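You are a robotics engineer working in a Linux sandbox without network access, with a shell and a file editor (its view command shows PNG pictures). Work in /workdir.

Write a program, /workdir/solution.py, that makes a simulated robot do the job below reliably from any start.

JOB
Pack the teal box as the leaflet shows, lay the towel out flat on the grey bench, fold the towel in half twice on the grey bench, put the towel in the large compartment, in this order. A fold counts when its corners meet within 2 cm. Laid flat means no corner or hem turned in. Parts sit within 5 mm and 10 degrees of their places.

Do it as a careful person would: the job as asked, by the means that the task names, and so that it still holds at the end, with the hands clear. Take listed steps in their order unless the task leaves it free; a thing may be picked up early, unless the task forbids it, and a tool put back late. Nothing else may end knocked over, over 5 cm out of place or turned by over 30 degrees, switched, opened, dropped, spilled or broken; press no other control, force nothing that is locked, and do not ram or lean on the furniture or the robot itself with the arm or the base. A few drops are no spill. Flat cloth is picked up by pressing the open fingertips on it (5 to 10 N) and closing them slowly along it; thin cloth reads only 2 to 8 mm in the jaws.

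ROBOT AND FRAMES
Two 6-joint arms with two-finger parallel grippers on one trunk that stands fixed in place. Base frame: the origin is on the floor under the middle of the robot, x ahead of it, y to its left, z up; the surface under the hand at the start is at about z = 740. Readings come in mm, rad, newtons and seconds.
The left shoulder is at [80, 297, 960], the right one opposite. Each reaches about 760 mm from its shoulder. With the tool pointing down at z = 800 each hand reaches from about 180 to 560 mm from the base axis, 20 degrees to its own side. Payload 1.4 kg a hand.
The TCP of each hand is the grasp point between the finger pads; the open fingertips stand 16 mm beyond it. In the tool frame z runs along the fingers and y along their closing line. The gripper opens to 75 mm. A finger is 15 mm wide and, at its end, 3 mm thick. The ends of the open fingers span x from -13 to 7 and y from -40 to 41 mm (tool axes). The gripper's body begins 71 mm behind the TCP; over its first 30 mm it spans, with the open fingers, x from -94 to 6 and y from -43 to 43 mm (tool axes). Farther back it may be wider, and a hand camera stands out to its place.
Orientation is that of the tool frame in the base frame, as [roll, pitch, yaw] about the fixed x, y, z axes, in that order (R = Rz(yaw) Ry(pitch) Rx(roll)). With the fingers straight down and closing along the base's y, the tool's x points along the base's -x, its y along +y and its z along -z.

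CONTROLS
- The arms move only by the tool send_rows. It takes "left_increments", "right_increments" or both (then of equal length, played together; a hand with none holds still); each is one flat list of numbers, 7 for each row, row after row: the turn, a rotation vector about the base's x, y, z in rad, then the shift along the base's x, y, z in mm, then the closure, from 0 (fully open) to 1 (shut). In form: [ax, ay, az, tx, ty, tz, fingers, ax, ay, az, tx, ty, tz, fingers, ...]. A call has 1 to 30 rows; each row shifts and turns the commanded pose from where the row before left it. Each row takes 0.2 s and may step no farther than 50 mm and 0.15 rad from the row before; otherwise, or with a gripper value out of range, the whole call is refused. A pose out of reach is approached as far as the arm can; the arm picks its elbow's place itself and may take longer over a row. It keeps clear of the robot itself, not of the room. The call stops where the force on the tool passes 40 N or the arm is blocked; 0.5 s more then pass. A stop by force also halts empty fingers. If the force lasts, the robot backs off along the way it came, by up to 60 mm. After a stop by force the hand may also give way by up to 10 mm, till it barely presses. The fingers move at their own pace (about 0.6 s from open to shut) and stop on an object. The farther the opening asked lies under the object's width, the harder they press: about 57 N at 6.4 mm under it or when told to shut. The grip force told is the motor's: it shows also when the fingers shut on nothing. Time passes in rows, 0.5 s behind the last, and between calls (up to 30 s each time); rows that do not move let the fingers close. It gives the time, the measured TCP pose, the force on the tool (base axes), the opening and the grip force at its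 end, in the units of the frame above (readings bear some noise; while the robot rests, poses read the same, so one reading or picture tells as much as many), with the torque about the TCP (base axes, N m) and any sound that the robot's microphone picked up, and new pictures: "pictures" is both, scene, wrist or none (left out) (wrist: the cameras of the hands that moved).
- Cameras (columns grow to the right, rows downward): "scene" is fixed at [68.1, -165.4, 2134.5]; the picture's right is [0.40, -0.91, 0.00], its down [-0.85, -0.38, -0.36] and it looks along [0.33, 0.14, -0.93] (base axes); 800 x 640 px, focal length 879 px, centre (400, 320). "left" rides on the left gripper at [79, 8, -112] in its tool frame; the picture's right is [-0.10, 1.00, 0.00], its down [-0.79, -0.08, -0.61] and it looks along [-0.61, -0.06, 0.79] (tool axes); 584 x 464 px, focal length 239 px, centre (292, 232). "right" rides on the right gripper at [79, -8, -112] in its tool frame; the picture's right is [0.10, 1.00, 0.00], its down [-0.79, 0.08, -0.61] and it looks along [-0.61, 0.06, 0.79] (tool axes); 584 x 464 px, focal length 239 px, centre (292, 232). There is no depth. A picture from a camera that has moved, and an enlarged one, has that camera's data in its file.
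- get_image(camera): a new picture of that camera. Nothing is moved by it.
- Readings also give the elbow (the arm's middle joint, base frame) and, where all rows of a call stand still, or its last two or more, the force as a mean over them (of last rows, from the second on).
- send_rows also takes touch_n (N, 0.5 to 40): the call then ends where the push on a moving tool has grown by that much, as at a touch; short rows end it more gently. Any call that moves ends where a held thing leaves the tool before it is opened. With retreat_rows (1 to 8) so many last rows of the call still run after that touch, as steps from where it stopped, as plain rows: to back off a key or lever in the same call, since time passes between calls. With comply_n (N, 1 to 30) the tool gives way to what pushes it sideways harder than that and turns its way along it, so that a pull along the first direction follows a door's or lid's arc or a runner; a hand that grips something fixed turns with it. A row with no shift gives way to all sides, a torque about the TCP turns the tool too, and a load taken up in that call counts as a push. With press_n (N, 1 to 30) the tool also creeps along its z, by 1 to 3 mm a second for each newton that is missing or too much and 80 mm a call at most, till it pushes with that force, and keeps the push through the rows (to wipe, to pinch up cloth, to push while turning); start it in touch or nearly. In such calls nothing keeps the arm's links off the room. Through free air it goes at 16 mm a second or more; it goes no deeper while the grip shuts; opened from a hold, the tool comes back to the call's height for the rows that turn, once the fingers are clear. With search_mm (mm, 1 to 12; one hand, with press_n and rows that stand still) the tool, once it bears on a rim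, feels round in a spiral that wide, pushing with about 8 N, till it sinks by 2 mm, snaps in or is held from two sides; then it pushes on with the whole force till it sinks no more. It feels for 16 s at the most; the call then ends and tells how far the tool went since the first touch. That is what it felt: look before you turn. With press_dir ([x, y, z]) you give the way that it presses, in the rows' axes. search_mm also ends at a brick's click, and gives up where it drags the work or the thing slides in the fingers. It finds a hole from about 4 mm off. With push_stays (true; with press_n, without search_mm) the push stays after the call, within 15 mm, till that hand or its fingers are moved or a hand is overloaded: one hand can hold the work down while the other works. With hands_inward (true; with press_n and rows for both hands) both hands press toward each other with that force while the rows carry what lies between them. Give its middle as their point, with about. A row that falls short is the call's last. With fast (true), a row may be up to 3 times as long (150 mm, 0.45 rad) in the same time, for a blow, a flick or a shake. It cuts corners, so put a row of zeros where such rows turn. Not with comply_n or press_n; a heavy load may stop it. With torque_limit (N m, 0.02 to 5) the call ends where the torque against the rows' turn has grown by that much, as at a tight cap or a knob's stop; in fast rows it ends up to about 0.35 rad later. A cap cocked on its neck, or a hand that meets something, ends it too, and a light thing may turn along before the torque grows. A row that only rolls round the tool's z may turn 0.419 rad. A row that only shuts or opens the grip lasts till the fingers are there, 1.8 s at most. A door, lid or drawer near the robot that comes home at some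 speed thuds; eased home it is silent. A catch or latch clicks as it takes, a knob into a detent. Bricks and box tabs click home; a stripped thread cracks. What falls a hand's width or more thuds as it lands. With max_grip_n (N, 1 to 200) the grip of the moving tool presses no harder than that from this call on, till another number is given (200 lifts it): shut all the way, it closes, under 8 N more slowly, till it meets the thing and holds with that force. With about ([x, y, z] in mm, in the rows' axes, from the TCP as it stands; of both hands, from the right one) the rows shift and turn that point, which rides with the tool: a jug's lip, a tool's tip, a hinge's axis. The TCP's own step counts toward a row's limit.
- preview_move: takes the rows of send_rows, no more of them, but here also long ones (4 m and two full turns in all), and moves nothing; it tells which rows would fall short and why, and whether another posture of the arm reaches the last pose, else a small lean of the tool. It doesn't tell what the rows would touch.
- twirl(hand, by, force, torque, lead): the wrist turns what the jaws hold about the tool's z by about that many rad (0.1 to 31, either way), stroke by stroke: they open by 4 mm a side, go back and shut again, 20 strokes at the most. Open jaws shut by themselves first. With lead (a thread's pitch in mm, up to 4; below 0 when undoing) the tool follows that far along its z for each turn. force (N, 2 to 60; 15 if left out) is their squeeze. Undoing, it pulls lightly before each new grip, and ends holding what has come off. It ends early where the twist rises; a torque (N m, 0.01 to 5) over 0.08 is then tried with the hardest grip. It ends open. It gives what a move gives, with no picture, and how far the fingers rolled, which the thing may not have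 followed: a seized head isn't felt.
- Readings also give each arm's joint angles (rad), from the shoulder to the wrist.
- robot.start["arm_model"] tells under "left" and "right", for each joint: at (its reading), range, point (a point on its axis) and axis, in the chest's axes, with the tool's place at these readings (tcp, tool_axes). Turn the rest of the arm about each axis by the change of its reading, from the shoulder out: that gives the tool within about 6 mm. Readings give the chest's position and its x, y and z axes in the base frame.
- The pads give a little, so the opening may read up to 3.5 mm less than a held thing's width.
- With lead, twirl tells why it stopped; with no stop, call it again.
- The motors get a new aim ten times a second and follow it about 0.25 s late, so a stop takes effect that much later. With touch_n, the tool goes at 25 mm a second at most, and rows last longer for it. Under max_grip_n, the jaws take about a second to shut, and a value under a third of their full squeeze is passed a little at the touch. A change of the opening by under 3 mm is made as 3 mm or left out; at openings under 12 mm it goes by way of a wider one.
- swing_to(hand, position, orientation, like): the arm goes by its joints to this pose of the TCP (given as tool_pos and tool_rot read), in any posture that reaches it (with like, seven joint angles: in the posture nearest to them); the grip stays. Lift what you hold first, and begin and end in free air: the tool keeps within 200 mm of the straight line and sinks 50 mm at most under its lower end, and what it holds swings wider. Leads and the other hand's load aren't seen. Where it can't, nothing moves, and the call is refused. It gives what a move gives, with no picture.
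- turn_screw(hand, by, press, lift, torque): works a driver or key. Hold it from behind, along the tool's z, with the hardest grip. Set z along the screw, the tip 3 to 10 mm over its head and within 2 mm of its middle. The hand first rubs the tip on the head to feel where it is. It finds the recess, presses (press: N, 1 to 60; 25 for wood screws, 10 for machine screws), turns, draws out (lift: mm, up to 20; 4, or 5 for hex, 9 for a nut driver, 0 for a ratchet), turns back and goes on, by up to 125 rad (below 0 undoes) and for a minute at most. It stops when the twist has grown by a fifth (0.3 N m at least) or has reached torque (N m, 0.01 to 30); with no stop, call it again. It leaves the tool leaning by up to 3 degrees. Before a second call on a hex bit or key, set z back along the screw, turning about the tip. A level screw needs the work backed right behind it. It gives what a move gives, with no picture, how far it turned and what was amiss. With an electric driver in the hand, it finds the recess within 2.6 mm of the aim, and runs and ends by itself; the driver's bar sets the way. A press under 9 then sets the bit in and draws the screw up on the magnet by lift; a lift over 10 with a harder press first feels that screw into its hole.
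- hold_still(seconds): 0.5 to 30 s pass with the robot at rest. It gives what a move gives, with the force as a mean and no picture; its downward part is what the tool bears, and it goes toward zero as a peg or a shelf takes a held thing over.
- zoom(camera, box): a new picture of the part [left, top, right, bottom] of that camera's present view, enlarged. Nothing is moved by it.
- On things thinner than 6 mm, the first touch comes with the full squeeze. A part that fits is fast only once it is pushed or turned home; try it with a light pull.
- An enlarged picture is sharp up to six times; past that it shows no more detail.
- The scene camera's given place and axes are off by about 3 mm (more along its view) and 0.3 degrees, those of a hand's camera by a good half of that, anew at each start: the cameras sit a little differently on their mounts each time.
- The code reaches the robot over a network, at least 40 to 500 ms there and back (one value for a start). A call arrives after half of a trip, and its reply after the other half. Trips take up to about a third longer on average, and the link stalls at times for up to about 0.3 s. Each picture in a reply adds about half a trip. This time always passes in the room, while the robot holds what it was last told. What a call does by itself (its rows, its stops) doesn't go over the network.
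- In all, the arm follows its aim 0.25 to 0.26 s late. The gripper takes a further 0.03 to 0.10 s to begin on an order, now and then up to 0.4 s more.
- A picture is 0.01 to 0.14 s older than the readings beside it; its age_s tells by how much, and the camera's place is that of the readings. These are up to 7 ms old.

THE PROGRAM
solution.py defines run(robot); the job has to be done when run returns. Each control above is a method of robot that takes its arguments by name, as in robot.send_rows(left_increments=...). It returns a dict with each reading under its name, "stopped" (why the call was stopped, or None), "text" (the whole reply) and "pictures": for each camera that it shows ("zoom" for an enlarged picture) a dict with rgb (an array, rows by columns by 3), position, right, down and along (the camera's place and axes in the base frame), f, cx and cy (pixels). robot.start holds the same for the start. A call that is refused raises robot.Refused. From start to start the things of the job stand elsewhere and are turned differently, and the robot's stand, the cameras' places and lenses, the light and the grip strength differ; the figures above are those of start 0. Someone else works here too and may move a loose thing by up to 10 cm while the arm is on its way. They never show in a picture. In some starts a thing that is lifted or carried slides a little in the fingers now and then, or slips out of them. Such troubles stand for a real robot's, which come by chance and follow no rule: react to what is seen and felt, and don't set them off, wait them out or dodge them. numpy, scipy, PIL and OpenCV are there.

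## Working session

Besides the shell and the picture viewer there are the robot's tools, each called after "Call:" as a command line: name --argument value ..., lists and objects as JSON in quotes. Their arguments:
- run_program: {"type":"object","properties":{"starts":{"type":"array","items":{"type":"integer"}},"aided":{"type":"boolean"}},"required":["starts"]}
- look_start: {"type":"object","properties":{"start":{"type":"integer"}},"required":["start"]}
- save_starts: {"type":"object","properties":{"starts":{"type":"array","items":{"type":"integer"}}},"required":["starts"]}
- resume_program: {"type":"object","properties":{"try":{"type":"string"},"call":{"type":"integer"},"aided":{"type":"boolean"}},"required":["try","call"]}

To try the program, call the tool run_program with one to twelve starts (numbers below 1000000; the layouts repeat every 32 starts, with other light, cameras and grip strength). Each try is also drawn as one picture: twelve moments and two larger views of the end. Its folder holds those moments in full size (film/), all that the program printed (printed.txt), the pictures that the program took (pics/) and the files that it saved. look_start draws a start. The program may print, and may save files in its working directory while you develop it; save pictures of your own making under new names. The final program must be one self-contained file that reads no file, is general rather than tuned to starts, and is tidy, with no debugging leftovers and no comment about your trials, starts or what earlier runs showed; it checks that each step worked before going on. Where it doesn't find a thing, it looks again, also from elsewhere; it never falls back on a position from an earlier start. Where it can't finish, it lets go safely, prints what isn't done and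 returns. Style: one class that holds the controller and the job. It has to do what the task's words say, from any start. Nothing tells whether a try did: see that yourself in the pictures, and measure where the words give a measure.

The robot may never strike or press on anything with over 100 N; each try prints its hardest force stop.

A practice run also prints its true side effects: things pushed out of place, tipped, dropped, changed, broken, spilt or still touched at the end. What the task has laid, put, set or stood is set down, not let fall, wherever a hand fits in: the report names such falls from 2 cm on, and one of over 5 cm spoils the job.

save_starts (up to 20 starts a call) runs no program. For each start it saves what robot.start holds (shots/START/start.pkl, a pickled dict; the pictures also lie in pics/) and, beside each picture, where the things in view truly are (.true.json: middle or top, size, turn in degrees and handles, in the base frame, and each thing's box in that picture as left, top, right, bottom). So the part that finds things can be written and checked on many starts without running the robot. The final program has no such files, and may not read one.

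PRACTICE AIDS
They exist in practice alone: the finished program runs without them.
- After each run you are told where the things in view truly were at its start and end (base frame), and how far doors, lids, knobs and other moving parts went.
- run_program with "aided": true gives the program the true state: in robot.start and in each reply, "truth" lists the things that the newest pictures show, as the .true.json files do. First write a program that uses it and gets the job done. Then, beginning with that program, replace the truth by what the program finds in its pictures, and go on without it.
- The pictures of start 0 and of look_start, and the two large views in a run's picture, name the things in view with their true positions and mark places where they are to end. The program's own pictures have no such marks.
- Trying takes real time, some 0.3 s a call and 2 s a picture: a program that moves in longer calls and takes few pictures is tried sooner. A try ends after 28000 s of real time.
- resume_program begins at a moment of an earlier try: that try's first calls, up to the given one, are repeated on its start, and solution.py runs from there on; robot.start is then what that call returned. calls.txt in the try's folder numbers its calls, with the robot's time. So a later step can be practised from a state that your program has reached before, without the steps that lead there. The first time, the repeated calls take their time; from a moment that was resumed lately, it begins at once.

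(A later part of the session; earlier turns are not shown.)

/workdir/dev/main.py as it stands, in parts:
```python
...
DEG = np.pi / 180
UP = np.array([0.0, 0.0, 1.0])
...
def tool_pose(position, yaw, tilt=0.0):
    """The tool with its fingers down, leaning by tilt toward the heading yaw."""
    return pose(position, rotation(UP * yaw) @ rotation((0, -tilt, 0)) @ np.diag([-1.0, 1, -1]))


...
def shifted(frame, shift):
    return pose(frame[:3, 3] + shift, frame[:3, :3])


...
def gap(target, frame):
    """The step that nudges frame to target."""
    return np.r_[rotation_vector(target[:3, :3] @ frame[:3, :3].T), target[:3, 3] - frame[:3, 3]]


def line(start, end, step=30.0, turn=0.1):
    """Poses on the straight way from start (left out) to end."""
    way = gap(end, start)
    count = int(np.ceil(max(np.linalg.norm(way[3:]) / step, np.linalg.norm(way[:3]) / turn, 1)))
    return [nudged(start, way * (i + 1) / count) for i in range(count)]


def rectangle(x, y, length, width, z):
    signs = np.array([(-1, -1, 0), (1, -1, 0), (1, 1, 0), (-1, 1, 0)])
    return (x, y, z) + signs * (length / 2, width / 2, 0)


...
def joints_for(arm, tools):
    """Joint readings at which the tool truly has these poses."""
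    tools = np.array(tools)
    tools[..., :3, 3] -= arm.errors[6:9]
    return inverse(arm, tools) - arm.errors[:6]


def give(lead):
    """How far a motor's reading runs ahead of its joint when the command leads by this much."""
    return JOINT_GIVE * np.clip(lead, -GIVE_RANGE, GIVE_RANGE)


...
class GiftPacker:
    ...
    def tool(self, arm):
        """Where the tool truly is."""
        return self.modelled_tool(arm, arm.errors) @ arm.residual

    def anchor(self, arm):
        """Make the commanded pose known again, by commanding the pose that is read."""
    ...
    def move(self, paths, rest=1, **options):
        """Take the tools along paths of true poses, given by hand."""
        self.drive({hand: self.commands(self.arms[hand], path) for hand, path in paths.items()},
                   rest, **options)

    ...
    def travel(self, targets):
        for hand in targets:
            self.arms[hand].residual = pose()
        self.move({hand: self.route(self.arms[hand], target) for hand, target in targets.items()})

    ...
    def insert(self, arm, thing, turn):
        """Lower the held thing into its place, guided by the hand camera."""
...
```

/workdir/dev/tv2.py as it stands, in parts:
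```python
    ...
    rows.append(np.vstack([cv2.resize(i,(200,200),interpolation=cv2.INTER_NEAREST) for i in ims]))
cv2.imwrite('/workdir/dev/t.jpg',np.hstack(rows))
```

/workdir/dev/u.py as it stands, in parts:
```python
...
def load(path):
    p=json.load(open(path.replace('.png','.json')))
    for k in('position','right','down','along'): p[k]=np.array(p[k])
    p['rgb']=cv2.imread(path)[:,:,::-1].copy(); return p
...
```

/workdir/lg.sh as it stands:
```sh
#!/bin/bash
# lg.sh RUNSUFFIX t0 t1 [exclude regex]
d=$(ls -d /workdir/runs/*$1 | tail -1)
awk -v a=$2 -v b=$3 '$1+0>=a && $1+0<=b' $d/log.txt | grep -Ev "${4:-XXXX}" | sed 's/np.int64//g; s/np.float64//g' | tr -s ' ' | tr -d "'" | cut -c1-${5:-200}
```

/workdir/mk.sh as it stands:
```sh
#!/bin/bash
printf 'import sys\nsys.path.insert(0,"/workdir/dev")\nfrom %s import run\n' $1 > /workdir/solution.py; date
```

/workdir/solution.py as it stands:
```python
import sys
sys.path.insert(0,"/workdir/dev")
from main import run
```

```bash
cd /workdir; ls runs | tail -8; ./lg.sh 015_start1 150 520 'track|preview' 220 | head -120
```

```text
012_start7
013_start1
013_start7
014_start12
014_start7
015_start0
015_start1
015_start7
151 look left [-0.23 0.22 0.02 0.11 -0.06 1.38] {box: (249, 0.84), inlay: (359, 1.0)}
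151 seat inlay [ 2.53 0.19 -0.14] 0.47
156 plan red 2 0.59 [(left, (18), [616.0, 257.0, 776.0], 1)]
163 look left [ 0.54 0.01 -0.01 0.41 1.62 -0.1 ] {box: (130, 0.64), inlay: (73, 0.99), red: (142, 0.88), green: (149, 0.97), blue: (78, 1.0), orange: (149, 0.87), cream: (81, 0.91), pink: (19, 1.0), purple: (132, 0.96)}
165 settle [2.7]
167 settle [4.]
168 settle [2.1]
170 settle [1.2]
170 look left [ 0.42 0.04 -0.01 0.31 1.8 -0.45] {box: (126, 0.75), inlay: (58, 0.99), red: (146, 0.83), green: (147, 0.91), blue: (22, 1.0), orange: (147, 0.78), cream: (128, 0.91), pink: (46, 0.8), purple: (106, 0.66)}
172 settle [4.2]
174 settle [2.5]
175 settle [2.2]
177 settle [1.6]
178 settle [1.1]
180 grip 24.8 19.5
180 hold 118 0.93 [ 0.37 -0.82 0. -0.34 -0.1 0.54] 24.8
180 look left [ 0.53 -0.07 0.06 0.16 0.98 -0.92] {box: (106, 0.85), inlay: (29, 0.99), green: (145, 0.79), blue: (43, 0.77), orange: (145, 0.75), cream: (131, 0.89), pink: (76, 0.82), purple: (99, 0.8)}
187 hold 118 0.87 [ 0.21 -0.35 -0.04 0.15 -0.07 -0.6 ] 24.8
187 look left [-0.1 0.17 -0.11 -0.24 -0.08 0.62] {box: (134, 1.0), inlay: (217, 1.0), green: (93, 0.77), blue: (147, 0.79)}
190 settle [2.6]
191 settle [1.8]
193 settle [2.3]
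194 settle [5.8]
196 settle [1.9]
198 hold 115 0.68 [ 0.06 -0.65 0.14 -0.28 0.2 -0.13] 24.8
198 hold 120 0.88 [-2.25 -2.57 -4.13 1.08 0.26 -2.99] 24.8
198 look left [ 0.09 0.1 0.11 -0.15 0.91 0.43] {box: (135, 0.96), inlay: (214, 1.0), green: (37, 1.0), blue: (85, 0.76)}
198 settle [5.2]
200 settle [4.7]
202 settle [3.7]
203 settle [3.4]
205 settle [4.2]
206 hold 121 0.83 [ 0.07 -0.07 -0.04 0.09 -0.03 -0.13] 24.8
206 look left [ 0.15 0.11 0.1 -0.02 0.8 0.72] {box: (129, 0.99), inlay: (207, 1.0), green: (51, 1.0), blue: (121, 0.81)}
206 settle [5.7]
208 settle [4.6]
210 settle [6.1]
211 settle [5.6]
213 settle [3.]
214 hold 121 0.79 [ 0.8 0.2 -0.41 0.25 -0.62 -0.12] 24.8
214 look left [-0. 0.15 0. -0.07 0.87 0.49] {box: (127, 0.99), inlay: (204, 1.0), green: (71, 0.87), blue: (148, 0.76)}
214 settle [6.6]
217 settle [6.4]
218 settle [2.2]
220 settle [1.4]
221 settle [1.6]
223 settle [4.1]
224 settle [3.3]
226 settle [1.4]
226 stage (20,) 1.43 [-0.01 0.05 0.06 -1.03 -0.72 -0.61] [-3.1 0.4 -0.6]
226 settle [3.6]
227 settle [3.9]
229 settle [1.]
229 stage (16,) 0.97 [-0.16 0.03 0.14 0.95 0.2 -0.1 ] [ 0.2 0.2 -0.5]
230 stage (9,) 2.33 [-0.15 0.41 -0.03 -1.66 -0.62 -1.05] [-1.2 -0.5 -0.6]
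232 stage (0,) 5.04 [ 0.01 -0.35 -0. 1.28 -0.39 4.73] [-0.2 0.1 0.9]
232 hold 76 0.78 [-0.41 -0.47 0.18 -0.05 0.24 -0.09] 24.8
232 look left [ 0.11 0.13 0.09 -0.04 0.8 0.23] {box: (124, 0.96), inlay: (213, 0.97), green: (36, 1.0), blue: (105, 0.79)}
236 look left [ 0.03 0.21 -0.06 -0.56 0.79 1.05] {box: (133, 1.0), inlay: (204, 0.98), red: (96, 0.69), green: (109, 0.79), blue: (148, 0.82)}
236 seat red [0.98 0.34 2. ] 3.51
242 plan green 2 0.52 [(left, (17), [617.0, 304.0, 776.0], 0)]
249 look left [ 0.11 0.02 -0.11 -0.17 0.51 0.59] {box: (121, 0.73), inlay: (124, 0.97), red: (97, 0.64), green: (140, 0.84), blue: (124, 0.97), purple: (83, 0.78)}
251 settle [5.6]
253 settle [1.2]
253 look left [ 0.27 0.19 0.03 -0.03 1.34 1.15] {box: (114, 0.79), inlay: (77, 0.97), red: (95, 0.69), green: (131, 0.88), blue: (57, 1.0), purple: (113, 0.86)}
255 settle [3.5]
256 settle [2.9]
258 settle [2.9]
259 settle [2.5]
261 settle [1.3]
265 grip 25.2 19.0
265 hold 90 0.71 [ 0.33 -0.6 0.05 -0.47 -1.28 -0.35] 25.2
265 look left [ 0.06 0.08 -0.07 0.11 1.33 0.4 ] {box: (106, 0.81), inlay: (48, 0.99), red: (93, 0.59), blue: (28, 0.93), cream: (23, 1.0), purple: (135, 0.9)}
271 hold 113 0.82 [-0.03 -0.29 0.15 0.32 -0.17 -0.24] 25.2
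271 look left [-0.07 -0.03 0.03 -0.44 0.11 0.71] {box: (200, 0.96), inlay: (318, 0.97), red: (97, 0.6)}
274 settle [2.5]
275 settle [6.2]
277 settle [2.4]
278 settle [3.1]
280 settle [0.9]
280 hold 114 0.67 [-0.64 -0.53 0.28 0.26 0.08 -0.34] 25.2
280 look left [-0.09 0.21 -0.08 -0.73 0.03 0.48] {box: (200, 0.88), inlay: (300, 0.98), red: (95, 0.56)}
280 settle [1.6]
282 settle [4.]
284 settle [2.]
285 settle [2.]
287 settle [2.3]
288 hold 113 0.68 [-1. -0.16 0.33 0.58 0.24 -0.56] 25.2
288 look left [-0.05 0.12 -0.05 -0.61 0.09 0.54] {box: (201, 0.89), inlay: (292, 0.99), red: (95, 0.58)}
290 settle [3.4]
292 settle [3.9]
293 settle [3.8]
295 settle [4.]
296 settle [3.7]
298 settle [5.]
300 settle [3.9]
301 settle [1.6]
303 stage (20,) 5.25 [ 0.03 -0.61 -0.07 2.94 -0.87 3.82] [-1.1 0.2 0.2]
304 settle [2.3]
306 settle [2.6]
307 settle [4.4]
309 stage (16,) 7.77 [ 0.09 0.72 -0.09 -3.08 -1.25 -6.6 ] [-1.9 0.5 -1.2]
310 stage (9,) 2.53 [ 0.08 0.57 -0.05 -1.96 -0.46 0.86] [-0.6 -0.5 0.1]
312 stage (0,) 3.25 [ 0.03 -0.25 -0.07 1.41 -0.24 2.77] [-0.9 0.5 0. ]
312 hold 66 0.52 [-0.73 -0.35 0.24 0.33 0.31 -0.25] 25.2
312 hold 80 0.89 [-2.41 -1.74 0.4 4.25 1.25 -6.53] 25.2
312 look left [-0.15 0.14 -0.03 0.01 0.16 0.53] {box: (180, 0.89), inlay: (291, 0.99), red: (96, 0.53)}
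312 not in [ 0.01 -0.04 0.52 -3.64 0.71 6.92]
314 hold 125 0.78 [ 0.55 0.04 -0.2 -0. -0.3 0.13] 25.2
314 look left [-0.19 0.09 0.1 0.26 0.46 1.07] {box: (203, 0.91), inlay: (297, 1.0), red: (96, 0.54)}
316 settle [1.8]
318 settle [3.]
319 settle [3.7]
321 settle [3.3]
322 settle [3.6]
324 hold 122 0.72 [ 0.77 0.06 -0.21 -0.07 -0.39 0.27] 25.2
324 look left [-0.08 0.18 0.07 -0.06 0.58 1.19] {box: (186, 0.96), inlay: (304, 1.0), red: (96, 0.58)}
324 settle [4.5]
326 settle [1.1]
328 settle [1.6]
```

```bash
cd /workdir; cat shots/1/pics/000_scene.true.json | head -c 3000; ls runs/015_start1/ov | head -60 | tr '\n' ' '
```

```text
{"time_s": 0.0, "things": [{"name": "foam inlay", "centre": [609.0, 97.0, 750.0], "size": [197.0, 90.0, 20.0], "yaw": -83.0, "tilt": 0, "foot_top_z": [740.0, 760.0], "box": [268, 294, 338, 396]}, {"name": "orange lotion bottle", "centre": [320.0, 7.0, 772.0], "size": [26.0, 26.0, 64.0], "yaw": -13.0, "tilt": 0, "foot_top_z": [740.0, 804.0], "box": [485, 287, 504, 325]}, {"name": "blue lotion bottle", "centre": [515.0, 74.0, 772.0], "size": [26.0, 26.0, 64.0], "yaw": -130.0, "tilt": 0, "foot_top_z": [740.0, 804.0], "box": [359, 307, 377, 346]}, {"name": "green lotion bottle", "centre": [488.0, 140.0, 772.0], "size": [26.0, 26.0, 64.0], "yaw": 9.0, "tilt": 0, "foot_top_z": [740.0, 804.0], "box": [370, 340, 389, 380]}, {"name": "red lotion bottle", "centre": [395.0, 97.0, 772.0], "size": [26.0, 26.0, 64.0], "yaw": 72.0, "tilt": 0, "foot_top_z": [740.0, 804.0], "box": [435, 324, 454, 363]}, {"name": "purple wrapped soap", "centre": [434.0, 173.0, 762.0], "size": [42.0, 24.0, 44.0], "yaw": -12.0, "tilt": 0, "foot_top_z": [740.0, 784.0], "box": [398, 366, 431, 402]}, {"name": "pink wrapped soap", "centre": [322.0, 150.0, 762.0], "size": [42.0, 24.0, 44.0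], "yaw": 94.0, "tilt": 0, "foot_top_z": [740.0, 784.0], "box": [483, 358, 504, 398]}, {"name": "cream wrapped soap", "centre": [367.0, 169.0, 762.0], "size": [42.0, 24.0, 44.0], "yaw": -87.0, "tilt": 0, "foot_top_z": [740.0, 784.0], "box": [452, 365, 471, 406]}, {"name": "towel", "centre": [447.0, -83.0, 762.0], "corners": [[378.0, -23.0, 769.0], [332.0, -158.0, 743.0], [548.0, -108.0, 756.0], [474.0, -8.0, 743.0]], "top_z": 798.0, "own_corners": [[423.0, -16.0, 775.0], [490.0, -78.0, 742.0], [474.0, -8.0, 743.0], [332.0, -158.0, 743.0]], "lies_open": 0.24, "box": [357, 241, 488, 306]}, {"name": "grey bench", "top": [645.0, -280.0, 740.0], "size": [1500.0, 680.0], "yaw": -90.0}, {"name": "large compartment", "top": [442.0, 330.0, 744.0], "size": [198.0, 198.0], "yaw": -90.0}, {"name": "teal box", "centre": [490.0, 330.0, 758.0], "size": [206.0, 302.0, 36.0], "yaw": -90.0, "tilt": 0, "foot_top_z": [740.0, 776.0], "box": [214, 395, 481, 576]}]}0015.9.jpg 0024.3.jpg 0032.0.jpg 0037.2.jpg 0043.9.jpg 0055.5.jpg 0064.5.jpg 0071.5.jpg 0077.0.jpg 0080.5.jpg 0096.4.jpg 0102.1.jpg 0114.6.jpg 0121.1.jpg 0128.0.jpg 0146.4.jpg 0151.1.jpg 0162.7.jpg 0169.8.jpg 0180.4.jpg 0186.7.jpg 0197.6.jpg 0206.2.jpg 0214.4.jpg 0231.8.jpg 0236.4.jpg 0248.6.jpg 0252.7.jpg 0265.0.jpg 0270.8.jpg 0279.9.jpg 0288.3.jpg 0311.5.jpg 0314.5.jpg 0324.2.jpg 0348.8.jpg 0351.1.jpg 0356.2.jpg 0373.2.jpg 0375.5.jpg 0386.2.jpg 0396.6.jpg 0405.3.jpg 0429.9.jpg 0447.1.jpg 0455.7.jpg 0472.3.jpg 0478.5.jpg 0497.4.jpg 0499.9.jpg 0524.6.jpg 0527.7.jpg 0537.7.jpg 0545.9.jpg 0571.7.jpg 0574.0.jpg 0583.7.jpg 0609.7.jpg 0626.6.jpg 0636.9.jpg 
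```

```bash
cd /workdir; cat > dev/ovm.py <<'E'
"""ovm.py run t1 t2 ... : crops of overlays round the TCP, turned upright"""
import sys,glob,cv2,numpy as np
d=sorted(glob.glob('/workdir/runs/*'+sys.argv[1]))[-1]
fs=sorted(glob.glob(d+'/ov/*.jpg')); ts=np.array([float(f.split('/')[-1][:-4]) for f in fs])
ims=[]
for t in sys.argv[2:]:
    f=fs[np.argmin(abs(ts-float(t)))]; im=cv2.imread(f)[290:590,434:734][::-1,::-1]
    im=cv2.resize(im,None,fx=1.5,fy=1.5,interpolation=cv2.INTER_CUBIC); cv2.putText(im,f[-10:-4],(3,14),0,.5,(0,0,255),1); ims.append(im)
while len(ims)%3: ims.append(ims[0]*0)
cv2.imwrite('/workdir/dev/t.jpg',np.vstack([np.hstack(ims[i:i+3]) for i in range(0,len(ims),3)]),[1,90])
E
python dev/ovm.py 015_start1 180 197 232 265 288 311
```

```text
(no output)
```

View /workdir/dev/t.jpg

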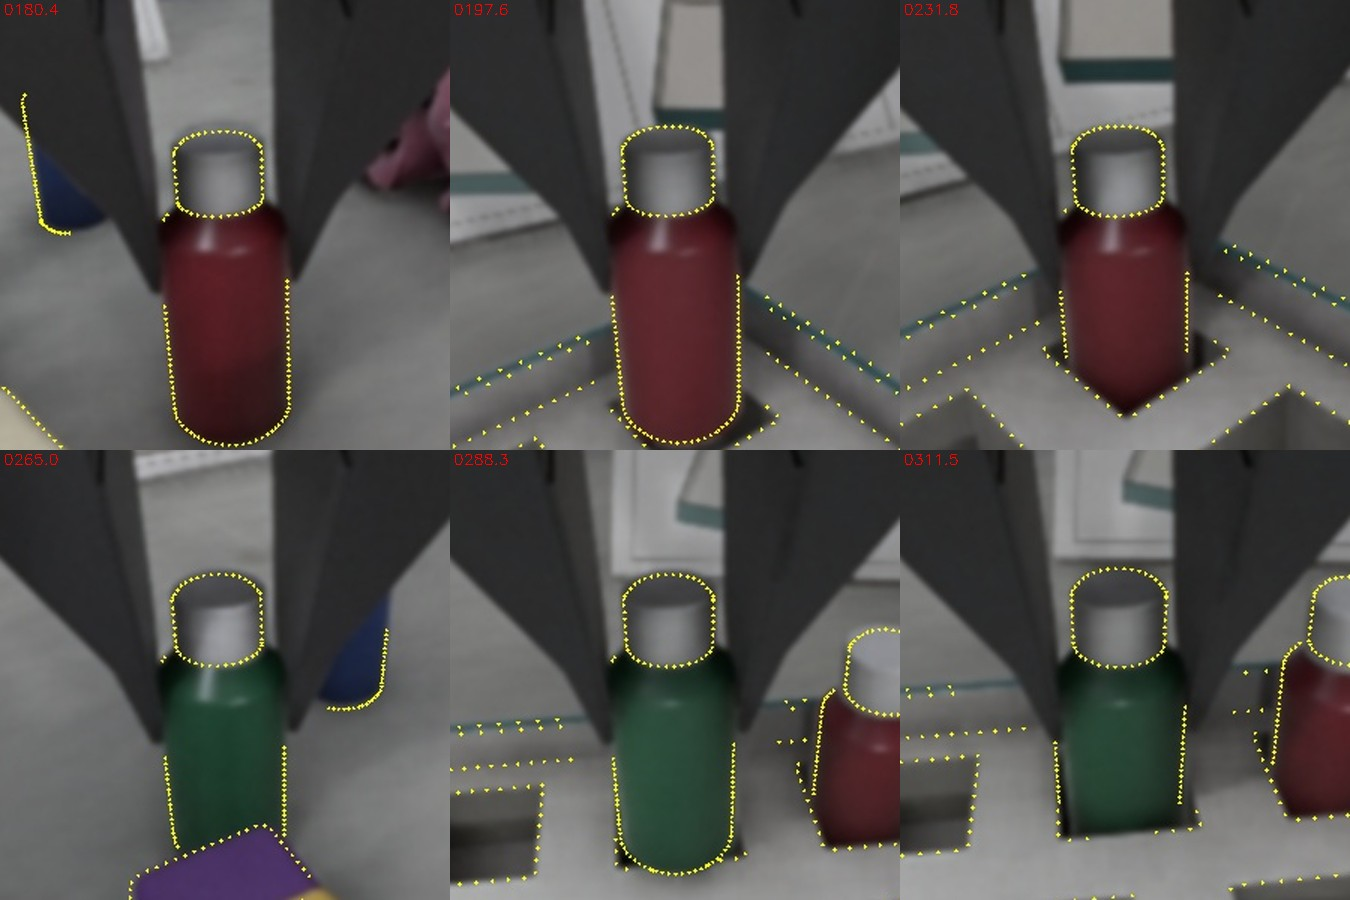

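```bash
cd /workdir; cat > dev/taps.py <<'E'
import sys,pickle,glob,numpy as np
sys.path.insert(0,'/workdir/dev')
from main import *
np.set_printoptions(precision=2,suppress=True,linewidth=200)
R=[]
for d in glob.glob('/workdir/runs/015*'):
    T=pickle.load(open(d+'/trace.pkl','rb')); last={}
    for hand,t,n,c,q,lag,F in T:
        if n==3 and hand in last:
            c0,q0=last[hand]; a=q0-give(c0-q0); b=q-give(c-q)
            if abs(c-a).max()<1.01*DEG: R.append(np.r_[(c-a)/DEG,(b-a)/DEG,(c0-q0)/DEG,a/DEG,t])
        last[hand]=(c,q)
R=np.array(R); print(len(R))
import matplotlib; matplotlib.use('Agg'); import matplotlib.pyplot as P
f,A=P.subplots(2,3,figsize=(15,9))
for j,a in enumerate(A.ravel()):
    a.scatter(R[:,j],R[:,6+j],c=R[:,19],s=10); a.plot([-1,1],[-1,1]); a.set_title(str(j)); a.grid(); a.set_xlim(-1,1); a.set_ylim(-1.3,1.3)
P.tight_layout(); P.savefig('/workdir/dev/t.png',dpi=80)
E
python dev/taps.py
```

```text
802Traceback (most recent call last):
  File "/workdir/dev/taps.py", line 14, in <module>
    import matplotlib; matplotlib.use('Agg'); import matplotlib.pyplot as P
    ^^^^^^^^^^^^^^^^^
ModuleNotFoundError: No module named 'matplotlib'
```

View /workdir/dev/t.png

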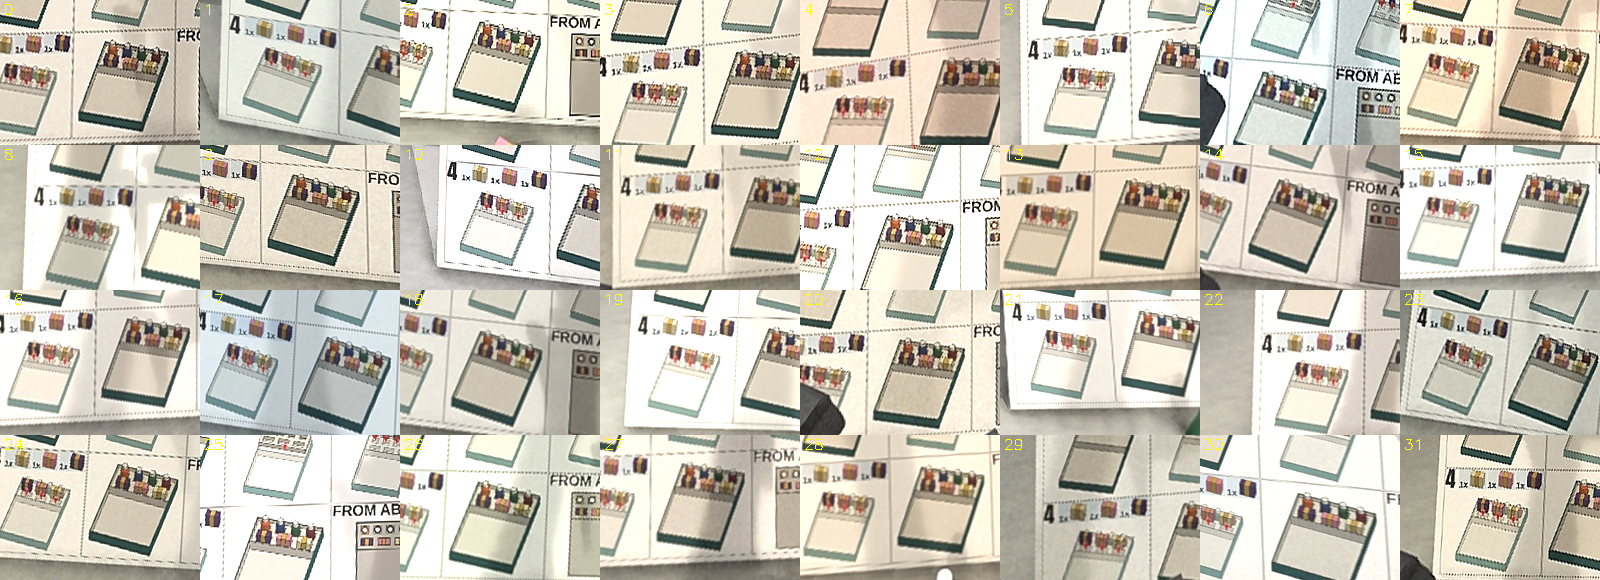

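```bash
cd /workdir; cat > dev/plot.py <<'E'
import cv2,numpy as np
def scatter(x,y,c=None,xl=None,yl=None,title='',W=420,H=380,diag=True):
    im=np.full((H,W,3),255,np.uint8); xl=xl or (min(x),max(x)); yl=yl or (min(y),max(y))
    f=lambda a,b:(int((a-xl[0])/(xl[1]-xl[0])*(W-1)),int((yl[1]-b)/(yl[1]-yl[0])*(H-1)))
    cv2.line(im,f(xl[0],0),f(xl[1],0),(200,)*3); cv2.line(im,f(0,yl[0]),f(0,yl[1]),(200,)*3)
    if diag: cv2.line(im,f(xl[0],xl[0]),f(xl[1],xl[1]),(200,)*3)
    c=np.zeros(len(x)) if c is None else (c-c.min())/(np.ptp(c)+1e-9)
    C=cv2.applyColorMap(np.uint8(c*255)[:,None],cv2.COLORMAP_JET)[:,0]
    for a,b,k in zip(x,y,C): cv2.circle(im,f(a,b),2,tuple(int(v*.85) for v in k),-1)
    cv2.putText(im,f'{title} x{np.round(xl,1)} y{np.round(yl,1)}',(3,14),0,.45,(0,0,0),1); cv2.rectangle(im,(0,0),(W-1,H-1),(0,0,0)); return im
def grid(ims,cols,out='/workdir/dev/t.png'):
    ims=list(ims)
    while len(ims)%cols: ims.append(ims[0]*0)
    cv2.imwrite(out,np.vstack([np.hstack(ims[i:i+cols]) for i in range(0,len(ims),cols)]))
E
sed -i '/^import matplotlib/,$d' dev/taps.py; cat >> dev/taps.py <<'E'
from plot import *
grid([scatter(R[:,j],R[:,6+j],R[:,19],(-1,1),(-1.3,1.3),str(j)) for j in range(6)],3)
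E
python dev/taps.py
```

```text
802
```

View /workdir/dev/t.png

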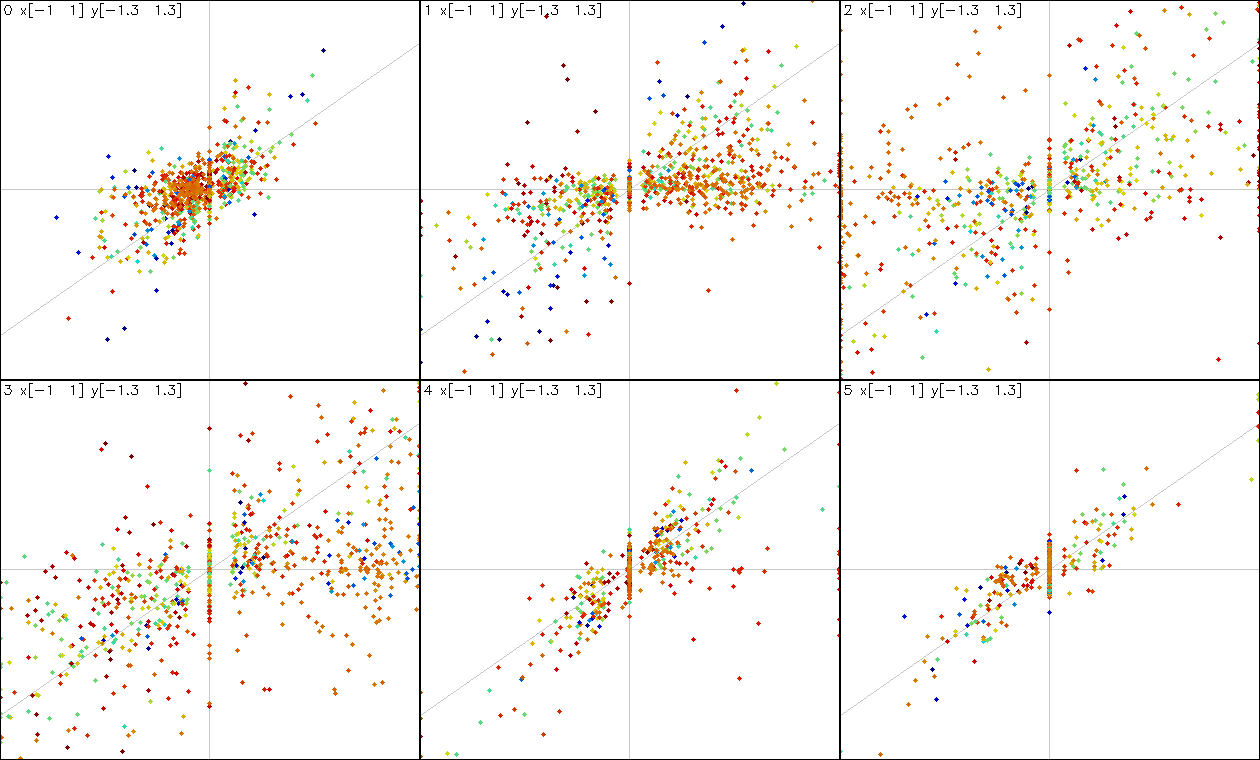

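```bash
cd /workdir; ls -lt dev | head -50; ls runs; cat dev/e3.py | head -80
```

```text
total 7732
-rw-r--r-- 1 agent agent 118964 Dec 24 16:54 t.png
-rw-r--r-- 1 agent agent    635 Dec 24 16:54 taps.py
-rw-r--r-- 1 agent agent   1001 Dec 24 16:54 plot.py
-rw-r--r-- 1 agent agent 149642 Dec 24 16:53 t.jpg
-rw-r--r-- 1 agent agent    653 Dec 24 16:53 ovm.py
drwxr-xr-x 2 agent agent   4096 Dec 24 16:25 __pycache__
-rw-r--r-- 1 agent agent  68465 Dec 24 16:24 main.py
-rw-r--r-- 1 agent agent    285 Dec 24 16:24 ed.py
-rw-r--r-- 1 agent agent 197876 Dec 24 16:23 t2.jpg
-rw-r--r-- 1 agent agent    852 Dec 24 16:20 e6.py
-rw-r--r-- 1 agent agent   1254 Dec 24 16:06 tp1.py
-rw-r--r-- 1 agent agent    972 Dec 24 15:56 tv3.py
-rw-r--r-- 1 agent agent    803 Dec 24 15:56 tv2.py
-rw-r--r-- 1 agent agent 395257 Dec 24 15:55 o30.jpg
-rw-r--r-- 1 agent agent 356530 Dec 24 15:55 o21.jpg
-rw-r--r-- 1 agent agent 341191 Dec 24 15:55 o13.jpg
-rw-r--r-- 1 agent agent 337758 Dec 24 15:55 o8.jpg
-rw-r--r-- 1 agent agent 376463 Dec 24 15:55 o1.jpg
-rw-r--r-- 1 agent agent 400798 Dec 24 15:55 o0.jpg
-rw-r--r-- 1 agent agent   1735 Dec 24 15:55 tv1.py
-rw-r--r-- 1 agent agent    260 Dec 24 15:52 e5.py
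-rw-r--r-- 1 agent agent    891 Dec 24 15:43 e4.py
-rw-r--r-- 1 agent agent    826 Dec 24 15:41 mont.py
-rw-r--r-- 1 agent agent   1404 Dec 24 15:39 e3.py
-rw-r--r-- 1 agent agent   1373 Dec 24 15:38 cal2.py
-rw-r--r-- 1 agent agent   2441 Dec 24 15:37 cal7.txt
-rw-r--r-- 1 agent agent  25345 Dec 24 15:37 cal7.pkl
-rw-r--r-- 1 agent agent   2463 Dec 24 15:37 cal6.txt
-rw-r--r-- 1 agent agent  25345 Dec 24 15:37 cal6.pkl
-rw-r--r-- 1 agent agent   2422 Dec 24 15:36 cal4.txt
-rw-r--r-- 1 agent agent  25345 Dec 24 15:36 cal4.pkl
-rw-r--r-- 1 agent agent   1101 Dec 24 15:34 e1.py
-rw-r--r-- 1 agent agent    809 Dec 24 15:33 cal3.py
-rw-r--r-- 1 agent agent  68835 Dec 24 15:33 cal24.pkl
-rw-r--r-- 1 agent agent    927 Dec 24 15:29 e2.py
-rw-r--r-- 1 agent agent   2881 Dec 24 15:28 cal1.py
-rw-r--r-- 1 agent agent   1668 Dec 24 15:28 vis0.py
-rw-r--r-- 1 agent agent   4994 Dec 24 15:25 base.py
-rw-r--r-- 1 agent agent    905 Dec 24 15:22 u.py
-rw-r--r-- 1 agent agent 605787 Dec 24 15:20 sheet28.jpg
-rw-r--r-- 1 agent agent 601803 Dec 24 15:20 sheet24.jpg
-rw-r--r-- 1 agent agent 634400 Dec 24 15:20 sheet20.jpg
-rw-r--r-- 1 agent agent 550876 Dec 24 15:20 sheet16.jpg
-rw-r--r-- 1 agent agent 588356 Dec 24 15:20 sheet12.jpg
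-rw-r--r-- 1 agent agent 634046 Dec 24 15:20 sheet8.jpg
-rw-r--r-- 1 agent agent 648324 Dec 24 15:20 sheet4.jpg
-rw-r--r-- 1 agent agent 613476 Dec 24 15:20 sheet0.jpg
-rw-r--r-- 1 agent agent    568 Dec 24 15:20 sheet.py
002_start1
004_start0
005_start4
006_start24
007_start4
007_start6
007_start7
008_start7
009_start30
010_start0
010_start1
010_start13
010_start21
010_start30
010_start8
011_start1
011_start7
012_start1
012_start7
013_start1
013_start7
014_start12
014_start7
015_start0
015_start1
015_start7
from base import *
def run(robot):
    b=Base(robot); D=np.radians
    def T(tag,pic=True):
        r=robot.get_image(camera='scene') if pic else b.r
        t=b.tr('towel',r); print(tag,b.pose('right')[0],b.r['right_width'],b.r['right_ft_force'],t and (t['own_corners'],t['lies_open'],t['top_z'])); return t
    b.jgo('left',[300,480,980],aim(0))
    h='right'
    b.jgo(h,[300,-400,980],aim(0))
    t=T('start'); c=np.array(t['own_corners'][3]); m=np.array(t['centre']); d=(m-c)[:2]; d/=np.linalg.norm(d)
    g=c[:2]+d*22; R=aim(np.arctan2(d[1],d[0]),D(0))
    b.jgo(h,[*g,830],R); b.fingers(h,.45); b.go(h,[*g,775]); b.go(h,[*g,735],touch_n=4); T('touch',0)
    b.send({h:[b.cmd[h]]*8},{h:list(np.linspace(.5,1,8))},press_n=7,pictures='wrist'); T('shut',0); print(b.r['text'])
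    b.cmd[h]=b.pose(h)
    b.go(h,[*g,800],R,step=15,pictures='wrist'); T('lift')
    b.jgo(h,[450,-120,1000],aim(D(20),D(40))); T('up')
    b.jgo(h,[480,-100,1220],aim(D(20),D(80)),pictures='wrist'); T('up')
    b.jgo('left',[400,200,960],aim(D(-90),D(50)),pictures='wrist'); T('look',0)
    b.jgo('left',[300,480,980],aim(0))
    b.jgo(h,[600,-60,1100],aim(D(20),D(70))); T('down')
    b.send({h:b.line(h,[480,-120,900],aim(D(20),D(30)),step=20)}); T('down')
    b.send({h:b.line(h,[330,-190,775],aim(D(20),D(10)),step=20)}); T('down')
    b.fingers(h,.3); b.go(h,[330,-190,900]); b.jgo(h,[300,-400,980],aim(0)); T('end')
```

```bash
cd /workdir; cat > dev/e7.py <<'E'
from main import *
import pickle
def run(robot):
    job=GiftPacker(robot); rs=np.random.default_rng(0); out=[]
    for a in job.arms.values(): job.anchor(a)
    for (x,y,yaw,tilt) in ((450,330,10,10),(600,330,5,30),(330,250,-20,0)):
        T={h:tool_pose((x,s*y,860),s*yaw*DEG,tilt*DEG) for h,s in (('left',1),('right',-1))}
        job.travel({h:shifted(t,UP*40) for h,t in T.items()})
        for prof,(H,step,side,rest) in enumerate(((24,6,0,1),(24,12,0,1),(24,12,12,1),(24,24,12,1),(40,10,15,1),(12,3,0,1))):
            for k in range(7):
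                d=rs.normal(size=3)*(2,2,0)
                G={h:shifted(t,d) for h,t in T.items()}
                U={h:shifted(g,(0,side,H)) for h,g in G.items()}
                job.move({h:line(job.tool(job.arms[h]),U[h],12) for h in T},0)
                lag={h:job.arms[h].lag.copy() for h in T}
                job.move({h:line(job.tool(job.arms[h]),G[h],step*1.25) for h in T},rest)
                for h in T:
                    a=job.arms[h]; a.lag=lag[h]
                    out.append((x,prof,h,gap(job.tool(a),G[h]),a.q-give(a.command-a.q)-joints_for(a,G[h]),a.command-a.q))
    pickle.dump(out,open('out.pkl','wb'))
E
./mk.sh e7
```

```text
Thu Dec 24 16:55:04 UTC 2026
```

Call:
run_program --starts '[7]'

```text
start 7: the program ran to its end; ended at 334 s after 257 calls; force stops 0; side effects: none; picture: runs/016_start7/film.png
truly, at the start (base frame, mm): foam inlay middle [506.0, 109.0, 750.0], turned -90.0 degrees; orange lotion bottle middle [280.0, 64.0, 772.0], turned -130.0 degrees; blue lotion bottle middle [610.0, 125.0, 772.0], turned -174.0 degrees; green lotion bottle middle [241.0, 158.0, 772.0], turned 166.0 degrees; red lotion bottle middle [305.0, 135.0, 772.0], turned -177.0 degrees; purple wrapped soap middle [350.0, 165.0, 762.0], turned -90.0 degrees; pink wrapped soap middle [385.0, 103.0, 762.0], turned -7.0 degrees; cream wrapped soap middle [412.0, 181.0, 762.0], turned 151.0 degrees; towel middle [370.0, -147.0, 762.0], its own corners [[283.0, -89.0, 760.0], [412.0, -129.0, 742.0], [396.0, -69.0, 743.0], [277.0, -243.0, 743.0]], 26% lying open; grey bench top [545.0, -280.0, 740.0], turned -90.0 degrees; large compartment top [342.0, 330.0, 744.0], turned -90.0 degrees; teal box middle [390.0, 330.0, 758.0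], turned -90.0 degrees; yellow t-shirt middle [447.0, -490.0, 762.0], its own corners (two of the hem, then the upper outer ends) [[396.0, -513.0, 743.0], [451.0, -484.0, 742.0], [479.0, -552.0, 741.0], [403.0, -375.0, 741.0]], the middle of its top edge [492.0, -455.0, 742.0], 22% lying open
truly, at the end (base frame, mm): foam inlay middle [506.0, 109.0, 750.0], turned -90.0 degrees; orange lotion bottle middle [280.0, 64.0, 772.0], turned -130.0 degrees; blue lotion bottle middle [610.0, 125.0, 772.0], turned -174.0 degrees; green lotion bottle middle [241.0, 158.0, 772.0], turned 166.0 degrees; red lotion bottle middle [305.0, 135.0, 772.0], turned -177.0 degrees; purple wrapped soap middle [350.0, 165.0, 762.0], turned -90.0 degrees; pink wrapped soap middle [385.0, 103.0, 762.0], turned -7.0 degrees; cream wrapped soap middle [412.0, 181.0, 762.0], turned 151.0 degrees; towel middle [370.0, -147.0, 762.0], its own corners [[283.0, -89.0, 760.0], [412.0, -129.0, 742.0], [396.0, -69.0, 743.0], [277.0, -243.0, 743.0]], 26% lying open; grey bench top [545.0, -280.0, 740.0], turned -90.0 degrees; large compartment top [342.0, 330.0, 744.0], turned -90.0 degrees; teal box middle [390.0, 330.0, 758.0], turned -90.0 degrees; yellow t-shirt middle [447.0, -490.0, 762.0], its own corners (two of the hem, then the upper outer ends) [[396.0, -513.0, 743.0], [451.0, -484.0, 742.0], [479.0, -552.0, 741.0], [403.0, -375.0, 741.0]], the middle of its top edge [492.0, -455.0, 742.0], 22% lying open; pink sample box middle [395.0, 555.0, 748.0], turned 0.0 degrees; white mailer right inner wall middle [260.0, 571.0, 741.0], turned to 0.0 degrees (shut 90.0, open 0.0); white mailer right outer wall middle [260.0, 640.0, 741.0], turned to -0.0 degrees (shut 90.0, open 0.0)
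truly, parts that move: white mailer right lid wing turns from 90 (shut) to 0 (open) degrees: 0 at the start, 0 to 0 on the way, 0 at the end; white mailer right back ear turns from 90 (shut) to 0 (open) degrees: 0 at the start, 0 to 0 on the way, 0 at the end; white mailer right outer wall turns from 90 (shut) to 0 (open) degrees: -0 at the start, -0 to -0 on the way, -0 at the end; white mailer right inner wall turns from 90 (shut) to 0 (open) degrees: 0 at the start, 0 to 0 on the way, 0 at the end
```

```bash
cd /workdir; python - <<'E'
import pickle,glob,numpy as np
np.set_printoptions(precision=2,suppress=True,linewidth=200)
o=pickle.load(open(sorted(glob.glob('runs/*/out.pkl'))[-1],'rb'))
for x in (450,600,330):
  for p in range(6):
    for h in ('left','right'):
        s=[r for r in o if r[:3]==(x,p,h)][1:]
        e=np.array([r[3][3:] for r in s]); j=np.degrees([r[4] for r in s])
        print(x,p,h[0],'mean',e.mean(0),'sd',e.std(0),'J',j.mean(0),j.std(0))
E
```

```text
450 0 l mean [-0.73  0.04  0.44] sd [0.35 0.94 0.78] J [ 0.01 -0.25  0.29 -0.12  0.03 -0.06] [0.11 0.2  0.26 0.21 0.17 0.11]
450 0 r mean [-0.06  0.49  0.51] sd [0.46 1.04 0.72] J [ 0.03  0.02 -0.15  0.21 -0.07  0.16] [0.14 0.12 0.17 0.13 0.15 0.26]
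450 1 l mean [-0.98  0.42 -0.75] sd [0.63 0.67 0.53] J [-0.03  0.13 -0.03  0.2   0.09 -0.04] [0.08 0.06 0.21 0.19 0.07 0.14]
450 1 r mean [-0.77  0.45 -0.96] sd [0.76 0.92 0.52] J [ 0.06  0.11  0.05  0.07  0.02 -0.01] [0.13 0.22 0.32 0.2  0.14 0.27]
450 2 l mean [-0.93 -0.45 -0.05] sd [0.32 1.22 1.09] J [-0.01 -0.01  0.03  0.19 -0.15 -0.01] [0.19 0.28 0.3  0.3  0.16 0.13]
450 2 r mean [-1.38  0.19 -0.67] sd [1.02 1.26 1.12] J [ 0.06 -0.14  0.38 -0.12  0.15  0.16] [0.14 0.37 0.39 0.17 0.18 0.2 ]
450 3 l mean [-2.01  0.42 -2.16] sd [1.45 0.95 1.81] J [-0.12  0.07  0.41 -0.13 -0.11 -0.14] [0.17 0.31 0.24 0.18 0.23 0.23]
450 3 r mean [-2.34  1.07 -2.77] sd [1.01 0.74 0.96] J [ 0.12  0.01  0.66 -0.32  0.04  0.28] [0.08 0.29 0.26 0.25 0.22 0.09]
450 4 l mean [-1.89  1.64 -0.91] sd [0.27 0.78 0.93] J [-0.29 -0.2   0.53 -0.22 -0.13 -0.23] [0.13 0.19 0.14 0.14 0.17 0.12]
450 4 r mean [0.11 1.84 0.85] sd [0.73 0.47 0.71] J [ 0.3  -0.01 -0.19  0.27  0.17  0.4 ] [0.07 0.18 0.3  0.18 0.2  0.05]
450 5 l mean [-0.31  0.   -0.35] sd [0.66 0.68 0.94] J [ 0.01 -0.13  0.29 -0.26  0.03  0.  ] [0.1  0.13 0.31 0.28 0.13 0.17]
450 5 r mean [0.65 0.66 1.27] sd [0.24 0.68 0.7 ] J [ 0.09  0.   -0.31  0.28 -0.01  0.08] [0.07 0.12 0.24 0.29 0.18 0.22]
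600 0 l mean [-1.15  0.09  1.61] sd [0.88 1.06 2.26] J [-0.   -0.33  0.2   0.18  0.04 -0.02] [0.12 0.18 0.38 0.24 0.09 0.29]
600 0 r mean [-0.3   0.75  2.7 ] sd [0.89 0.81 1.79] J [ 0.06 -0.35  0.03  0.19 -0.02  0.09] [0.07 0.21 0.35 0.3  0.23 0.08]
600 1 l mean [-2.04 -1.08 -0.53] sd [1.68 0.95 2.37] J [ 0.06 -0.32  0.62 -0.11 -0.14 -0.01] [0.07 0.17 0.53 0.25 0.19 0.14]
600 1 r mean [ 0.11 -0.06  1.96] sd [0.92 0.52 0.8 ] J [ 0.   -0.04 -0.4   0.48  0.06  0.1 ] [0.05 0.18 0.37 0.23 0.18 0.27]
600 2 l mean [-1.99  1.33  0.68] sd [1.08 0.47 3.49] J [-0.18 -0.42  0.54 -0.01 -0.13 -0.12] [0.05 0.33 0.33 0.19 0.14 0.13]
600 2 r mean [-0.56  1.22  2.49] sd [0.97 1.64 1.4 ] J [ 0.1  -0.27 -0.1   0.39 -0.    0.25] [0.21 0.24 0.21 0.25 0.16 0.09]
600 3 l mean [-3.77 -0.15 -2.98] sd [1.   1.06 2.5 ] J [-0.03 -0.3   1.05 -0.23 -0.12 -0.09] [0.14 0.38 0.25 0.22 0.14 0.11]
600 3 r mean [-0.42  0.99  0.93] sd [0.96 1.82 1.56] J [ 0.08  0.04 -0.36  0.54  0.01  0.26] [0.23 0.22 0.35 0.19 0.2  0.16]
600 4 l mean [-1.85  1.79  1.5 ] sd [0.96 0.67 2.15] J [-0.19 -0.48  0.49  0.04 -0.02 -0.16] [0.08 0.17 0.34 0.27 0.14 0.11]
600 4 r mean [-0.35  1.78  2.44] sd [0.89 0.87 0.35] J [ 0.17 -0.27 -0.07  0.31 -0.02  0.16] [0.1  0.19 0.31 0.29 0.2  0.16]
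600 5 l mean [-2.03 -0.63 -0.64] sd [0.69 0.96 1.61] J [ 0.07 -0.36  0.75 -0.25  0.03 -0.03] [0.12 0.15 0.39 0.37 0.18 0.15]
600 5 r mean [-0.44 -0.25  1.16] sd [1.2  1.   2.64] J [-0.03 -0.06 -0.2   0.38  0.    0.01] [0.08 0.32 0.31 0.3  0.17 0.26]
330 0 l mean [-1.91  0.04 -0.81] sd [0.71 0.55 0.81] J [ 0.07 -0.21  0.5  -0.2   0.    0.04] [0.1  0.2  0.25 0.2  0.11 0.17]
330 0 r mean [-0.48  0.3  -0.64] sd [0.47 0.57 0.45] J [ 0.06  0.31 -0.18  0.23 -0.    0.1 ] [0.11 0.15 0.27 0.25 0.1  0.15]
330 1 l mean [-3.18  0.73 -2.07] sd [0.37 0.9  0.72] J [-0.07  0.05  0.57 -0.08 -0.11 -0.08] [0.13 0.1  0.21 0.26 0.23 0.11]
330 1 r mean [-1.71 -0.34 -1.76] sd [0.77 0.77 0.64] J [-0.01  0.46 -0.03  0.25  0.02  0.17] [0.18 0.12 0.28 0.24 0.08 0.24]
330 2 l mean [-3.79  1.04 -1.45] sd [1.   0.5  0.38] J [-0.04 -0.13  0.65  0.03  0.   -0.05] [0.09 0.26 0.35 0.22 0.16 0.16]
330 2 r mean [-2.34  0.43 -1.71] sd [0.97 1.44 0.4 ] J [0.16 0.21 0.26 0.05 0.02 0.26] [0.17 0.2  0.31 0.15 0.18 0.14]
330 3 l mean [-3.41  1.58 -4.09] sd [0.6  2.03 0.79] J [-0.13  0.67  0.37  0.04  0.02 -0.22] [0.26 0.18 0.15 0.22 0.26 0.28]
330 3 r mean [-3.53 -1.07 -1.68] sd [0.73 0.55 0.93] J [-0.09  0.23  0.3   0.33 -0.    0.13] [0.09 0.14 0.22 0.33 0.23 0.09]
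330 4 l mean [-2.65  1.15 -0.47] sd [0.45 0.8  0.32] J [-0.14 -0.26  0.52  0.01 -0.03 -0.02] [0.15 0.05 0.09 0.04 0.19 0.06]
330 4 r mean [-1.69  0.64 -0.9 ] sd [0.45 0.84 0.46] J [ 0.2   0.11  0.16  0.09 -0.01 -0.05] [0.18 0.2  0.32 0.28 0.17 0.14]
330 5 l mean [-1.87  0.02  0.43] sd [0.44 0.64 0.42] J [ 0.05 -0.24  0.24  0.19 -0.06 -0.04] [0.05 0.11 0.11 0.14 0.2  0.12]
330 5 r mean [-0.92  0.46 -1.1 ] sd [0.33 0.48 0.67] J [ 0.08  0.09  0.19 -0.13 -0.08  0.06] [0.09 0.16 0.13 0.12 0.15 0.25]
```

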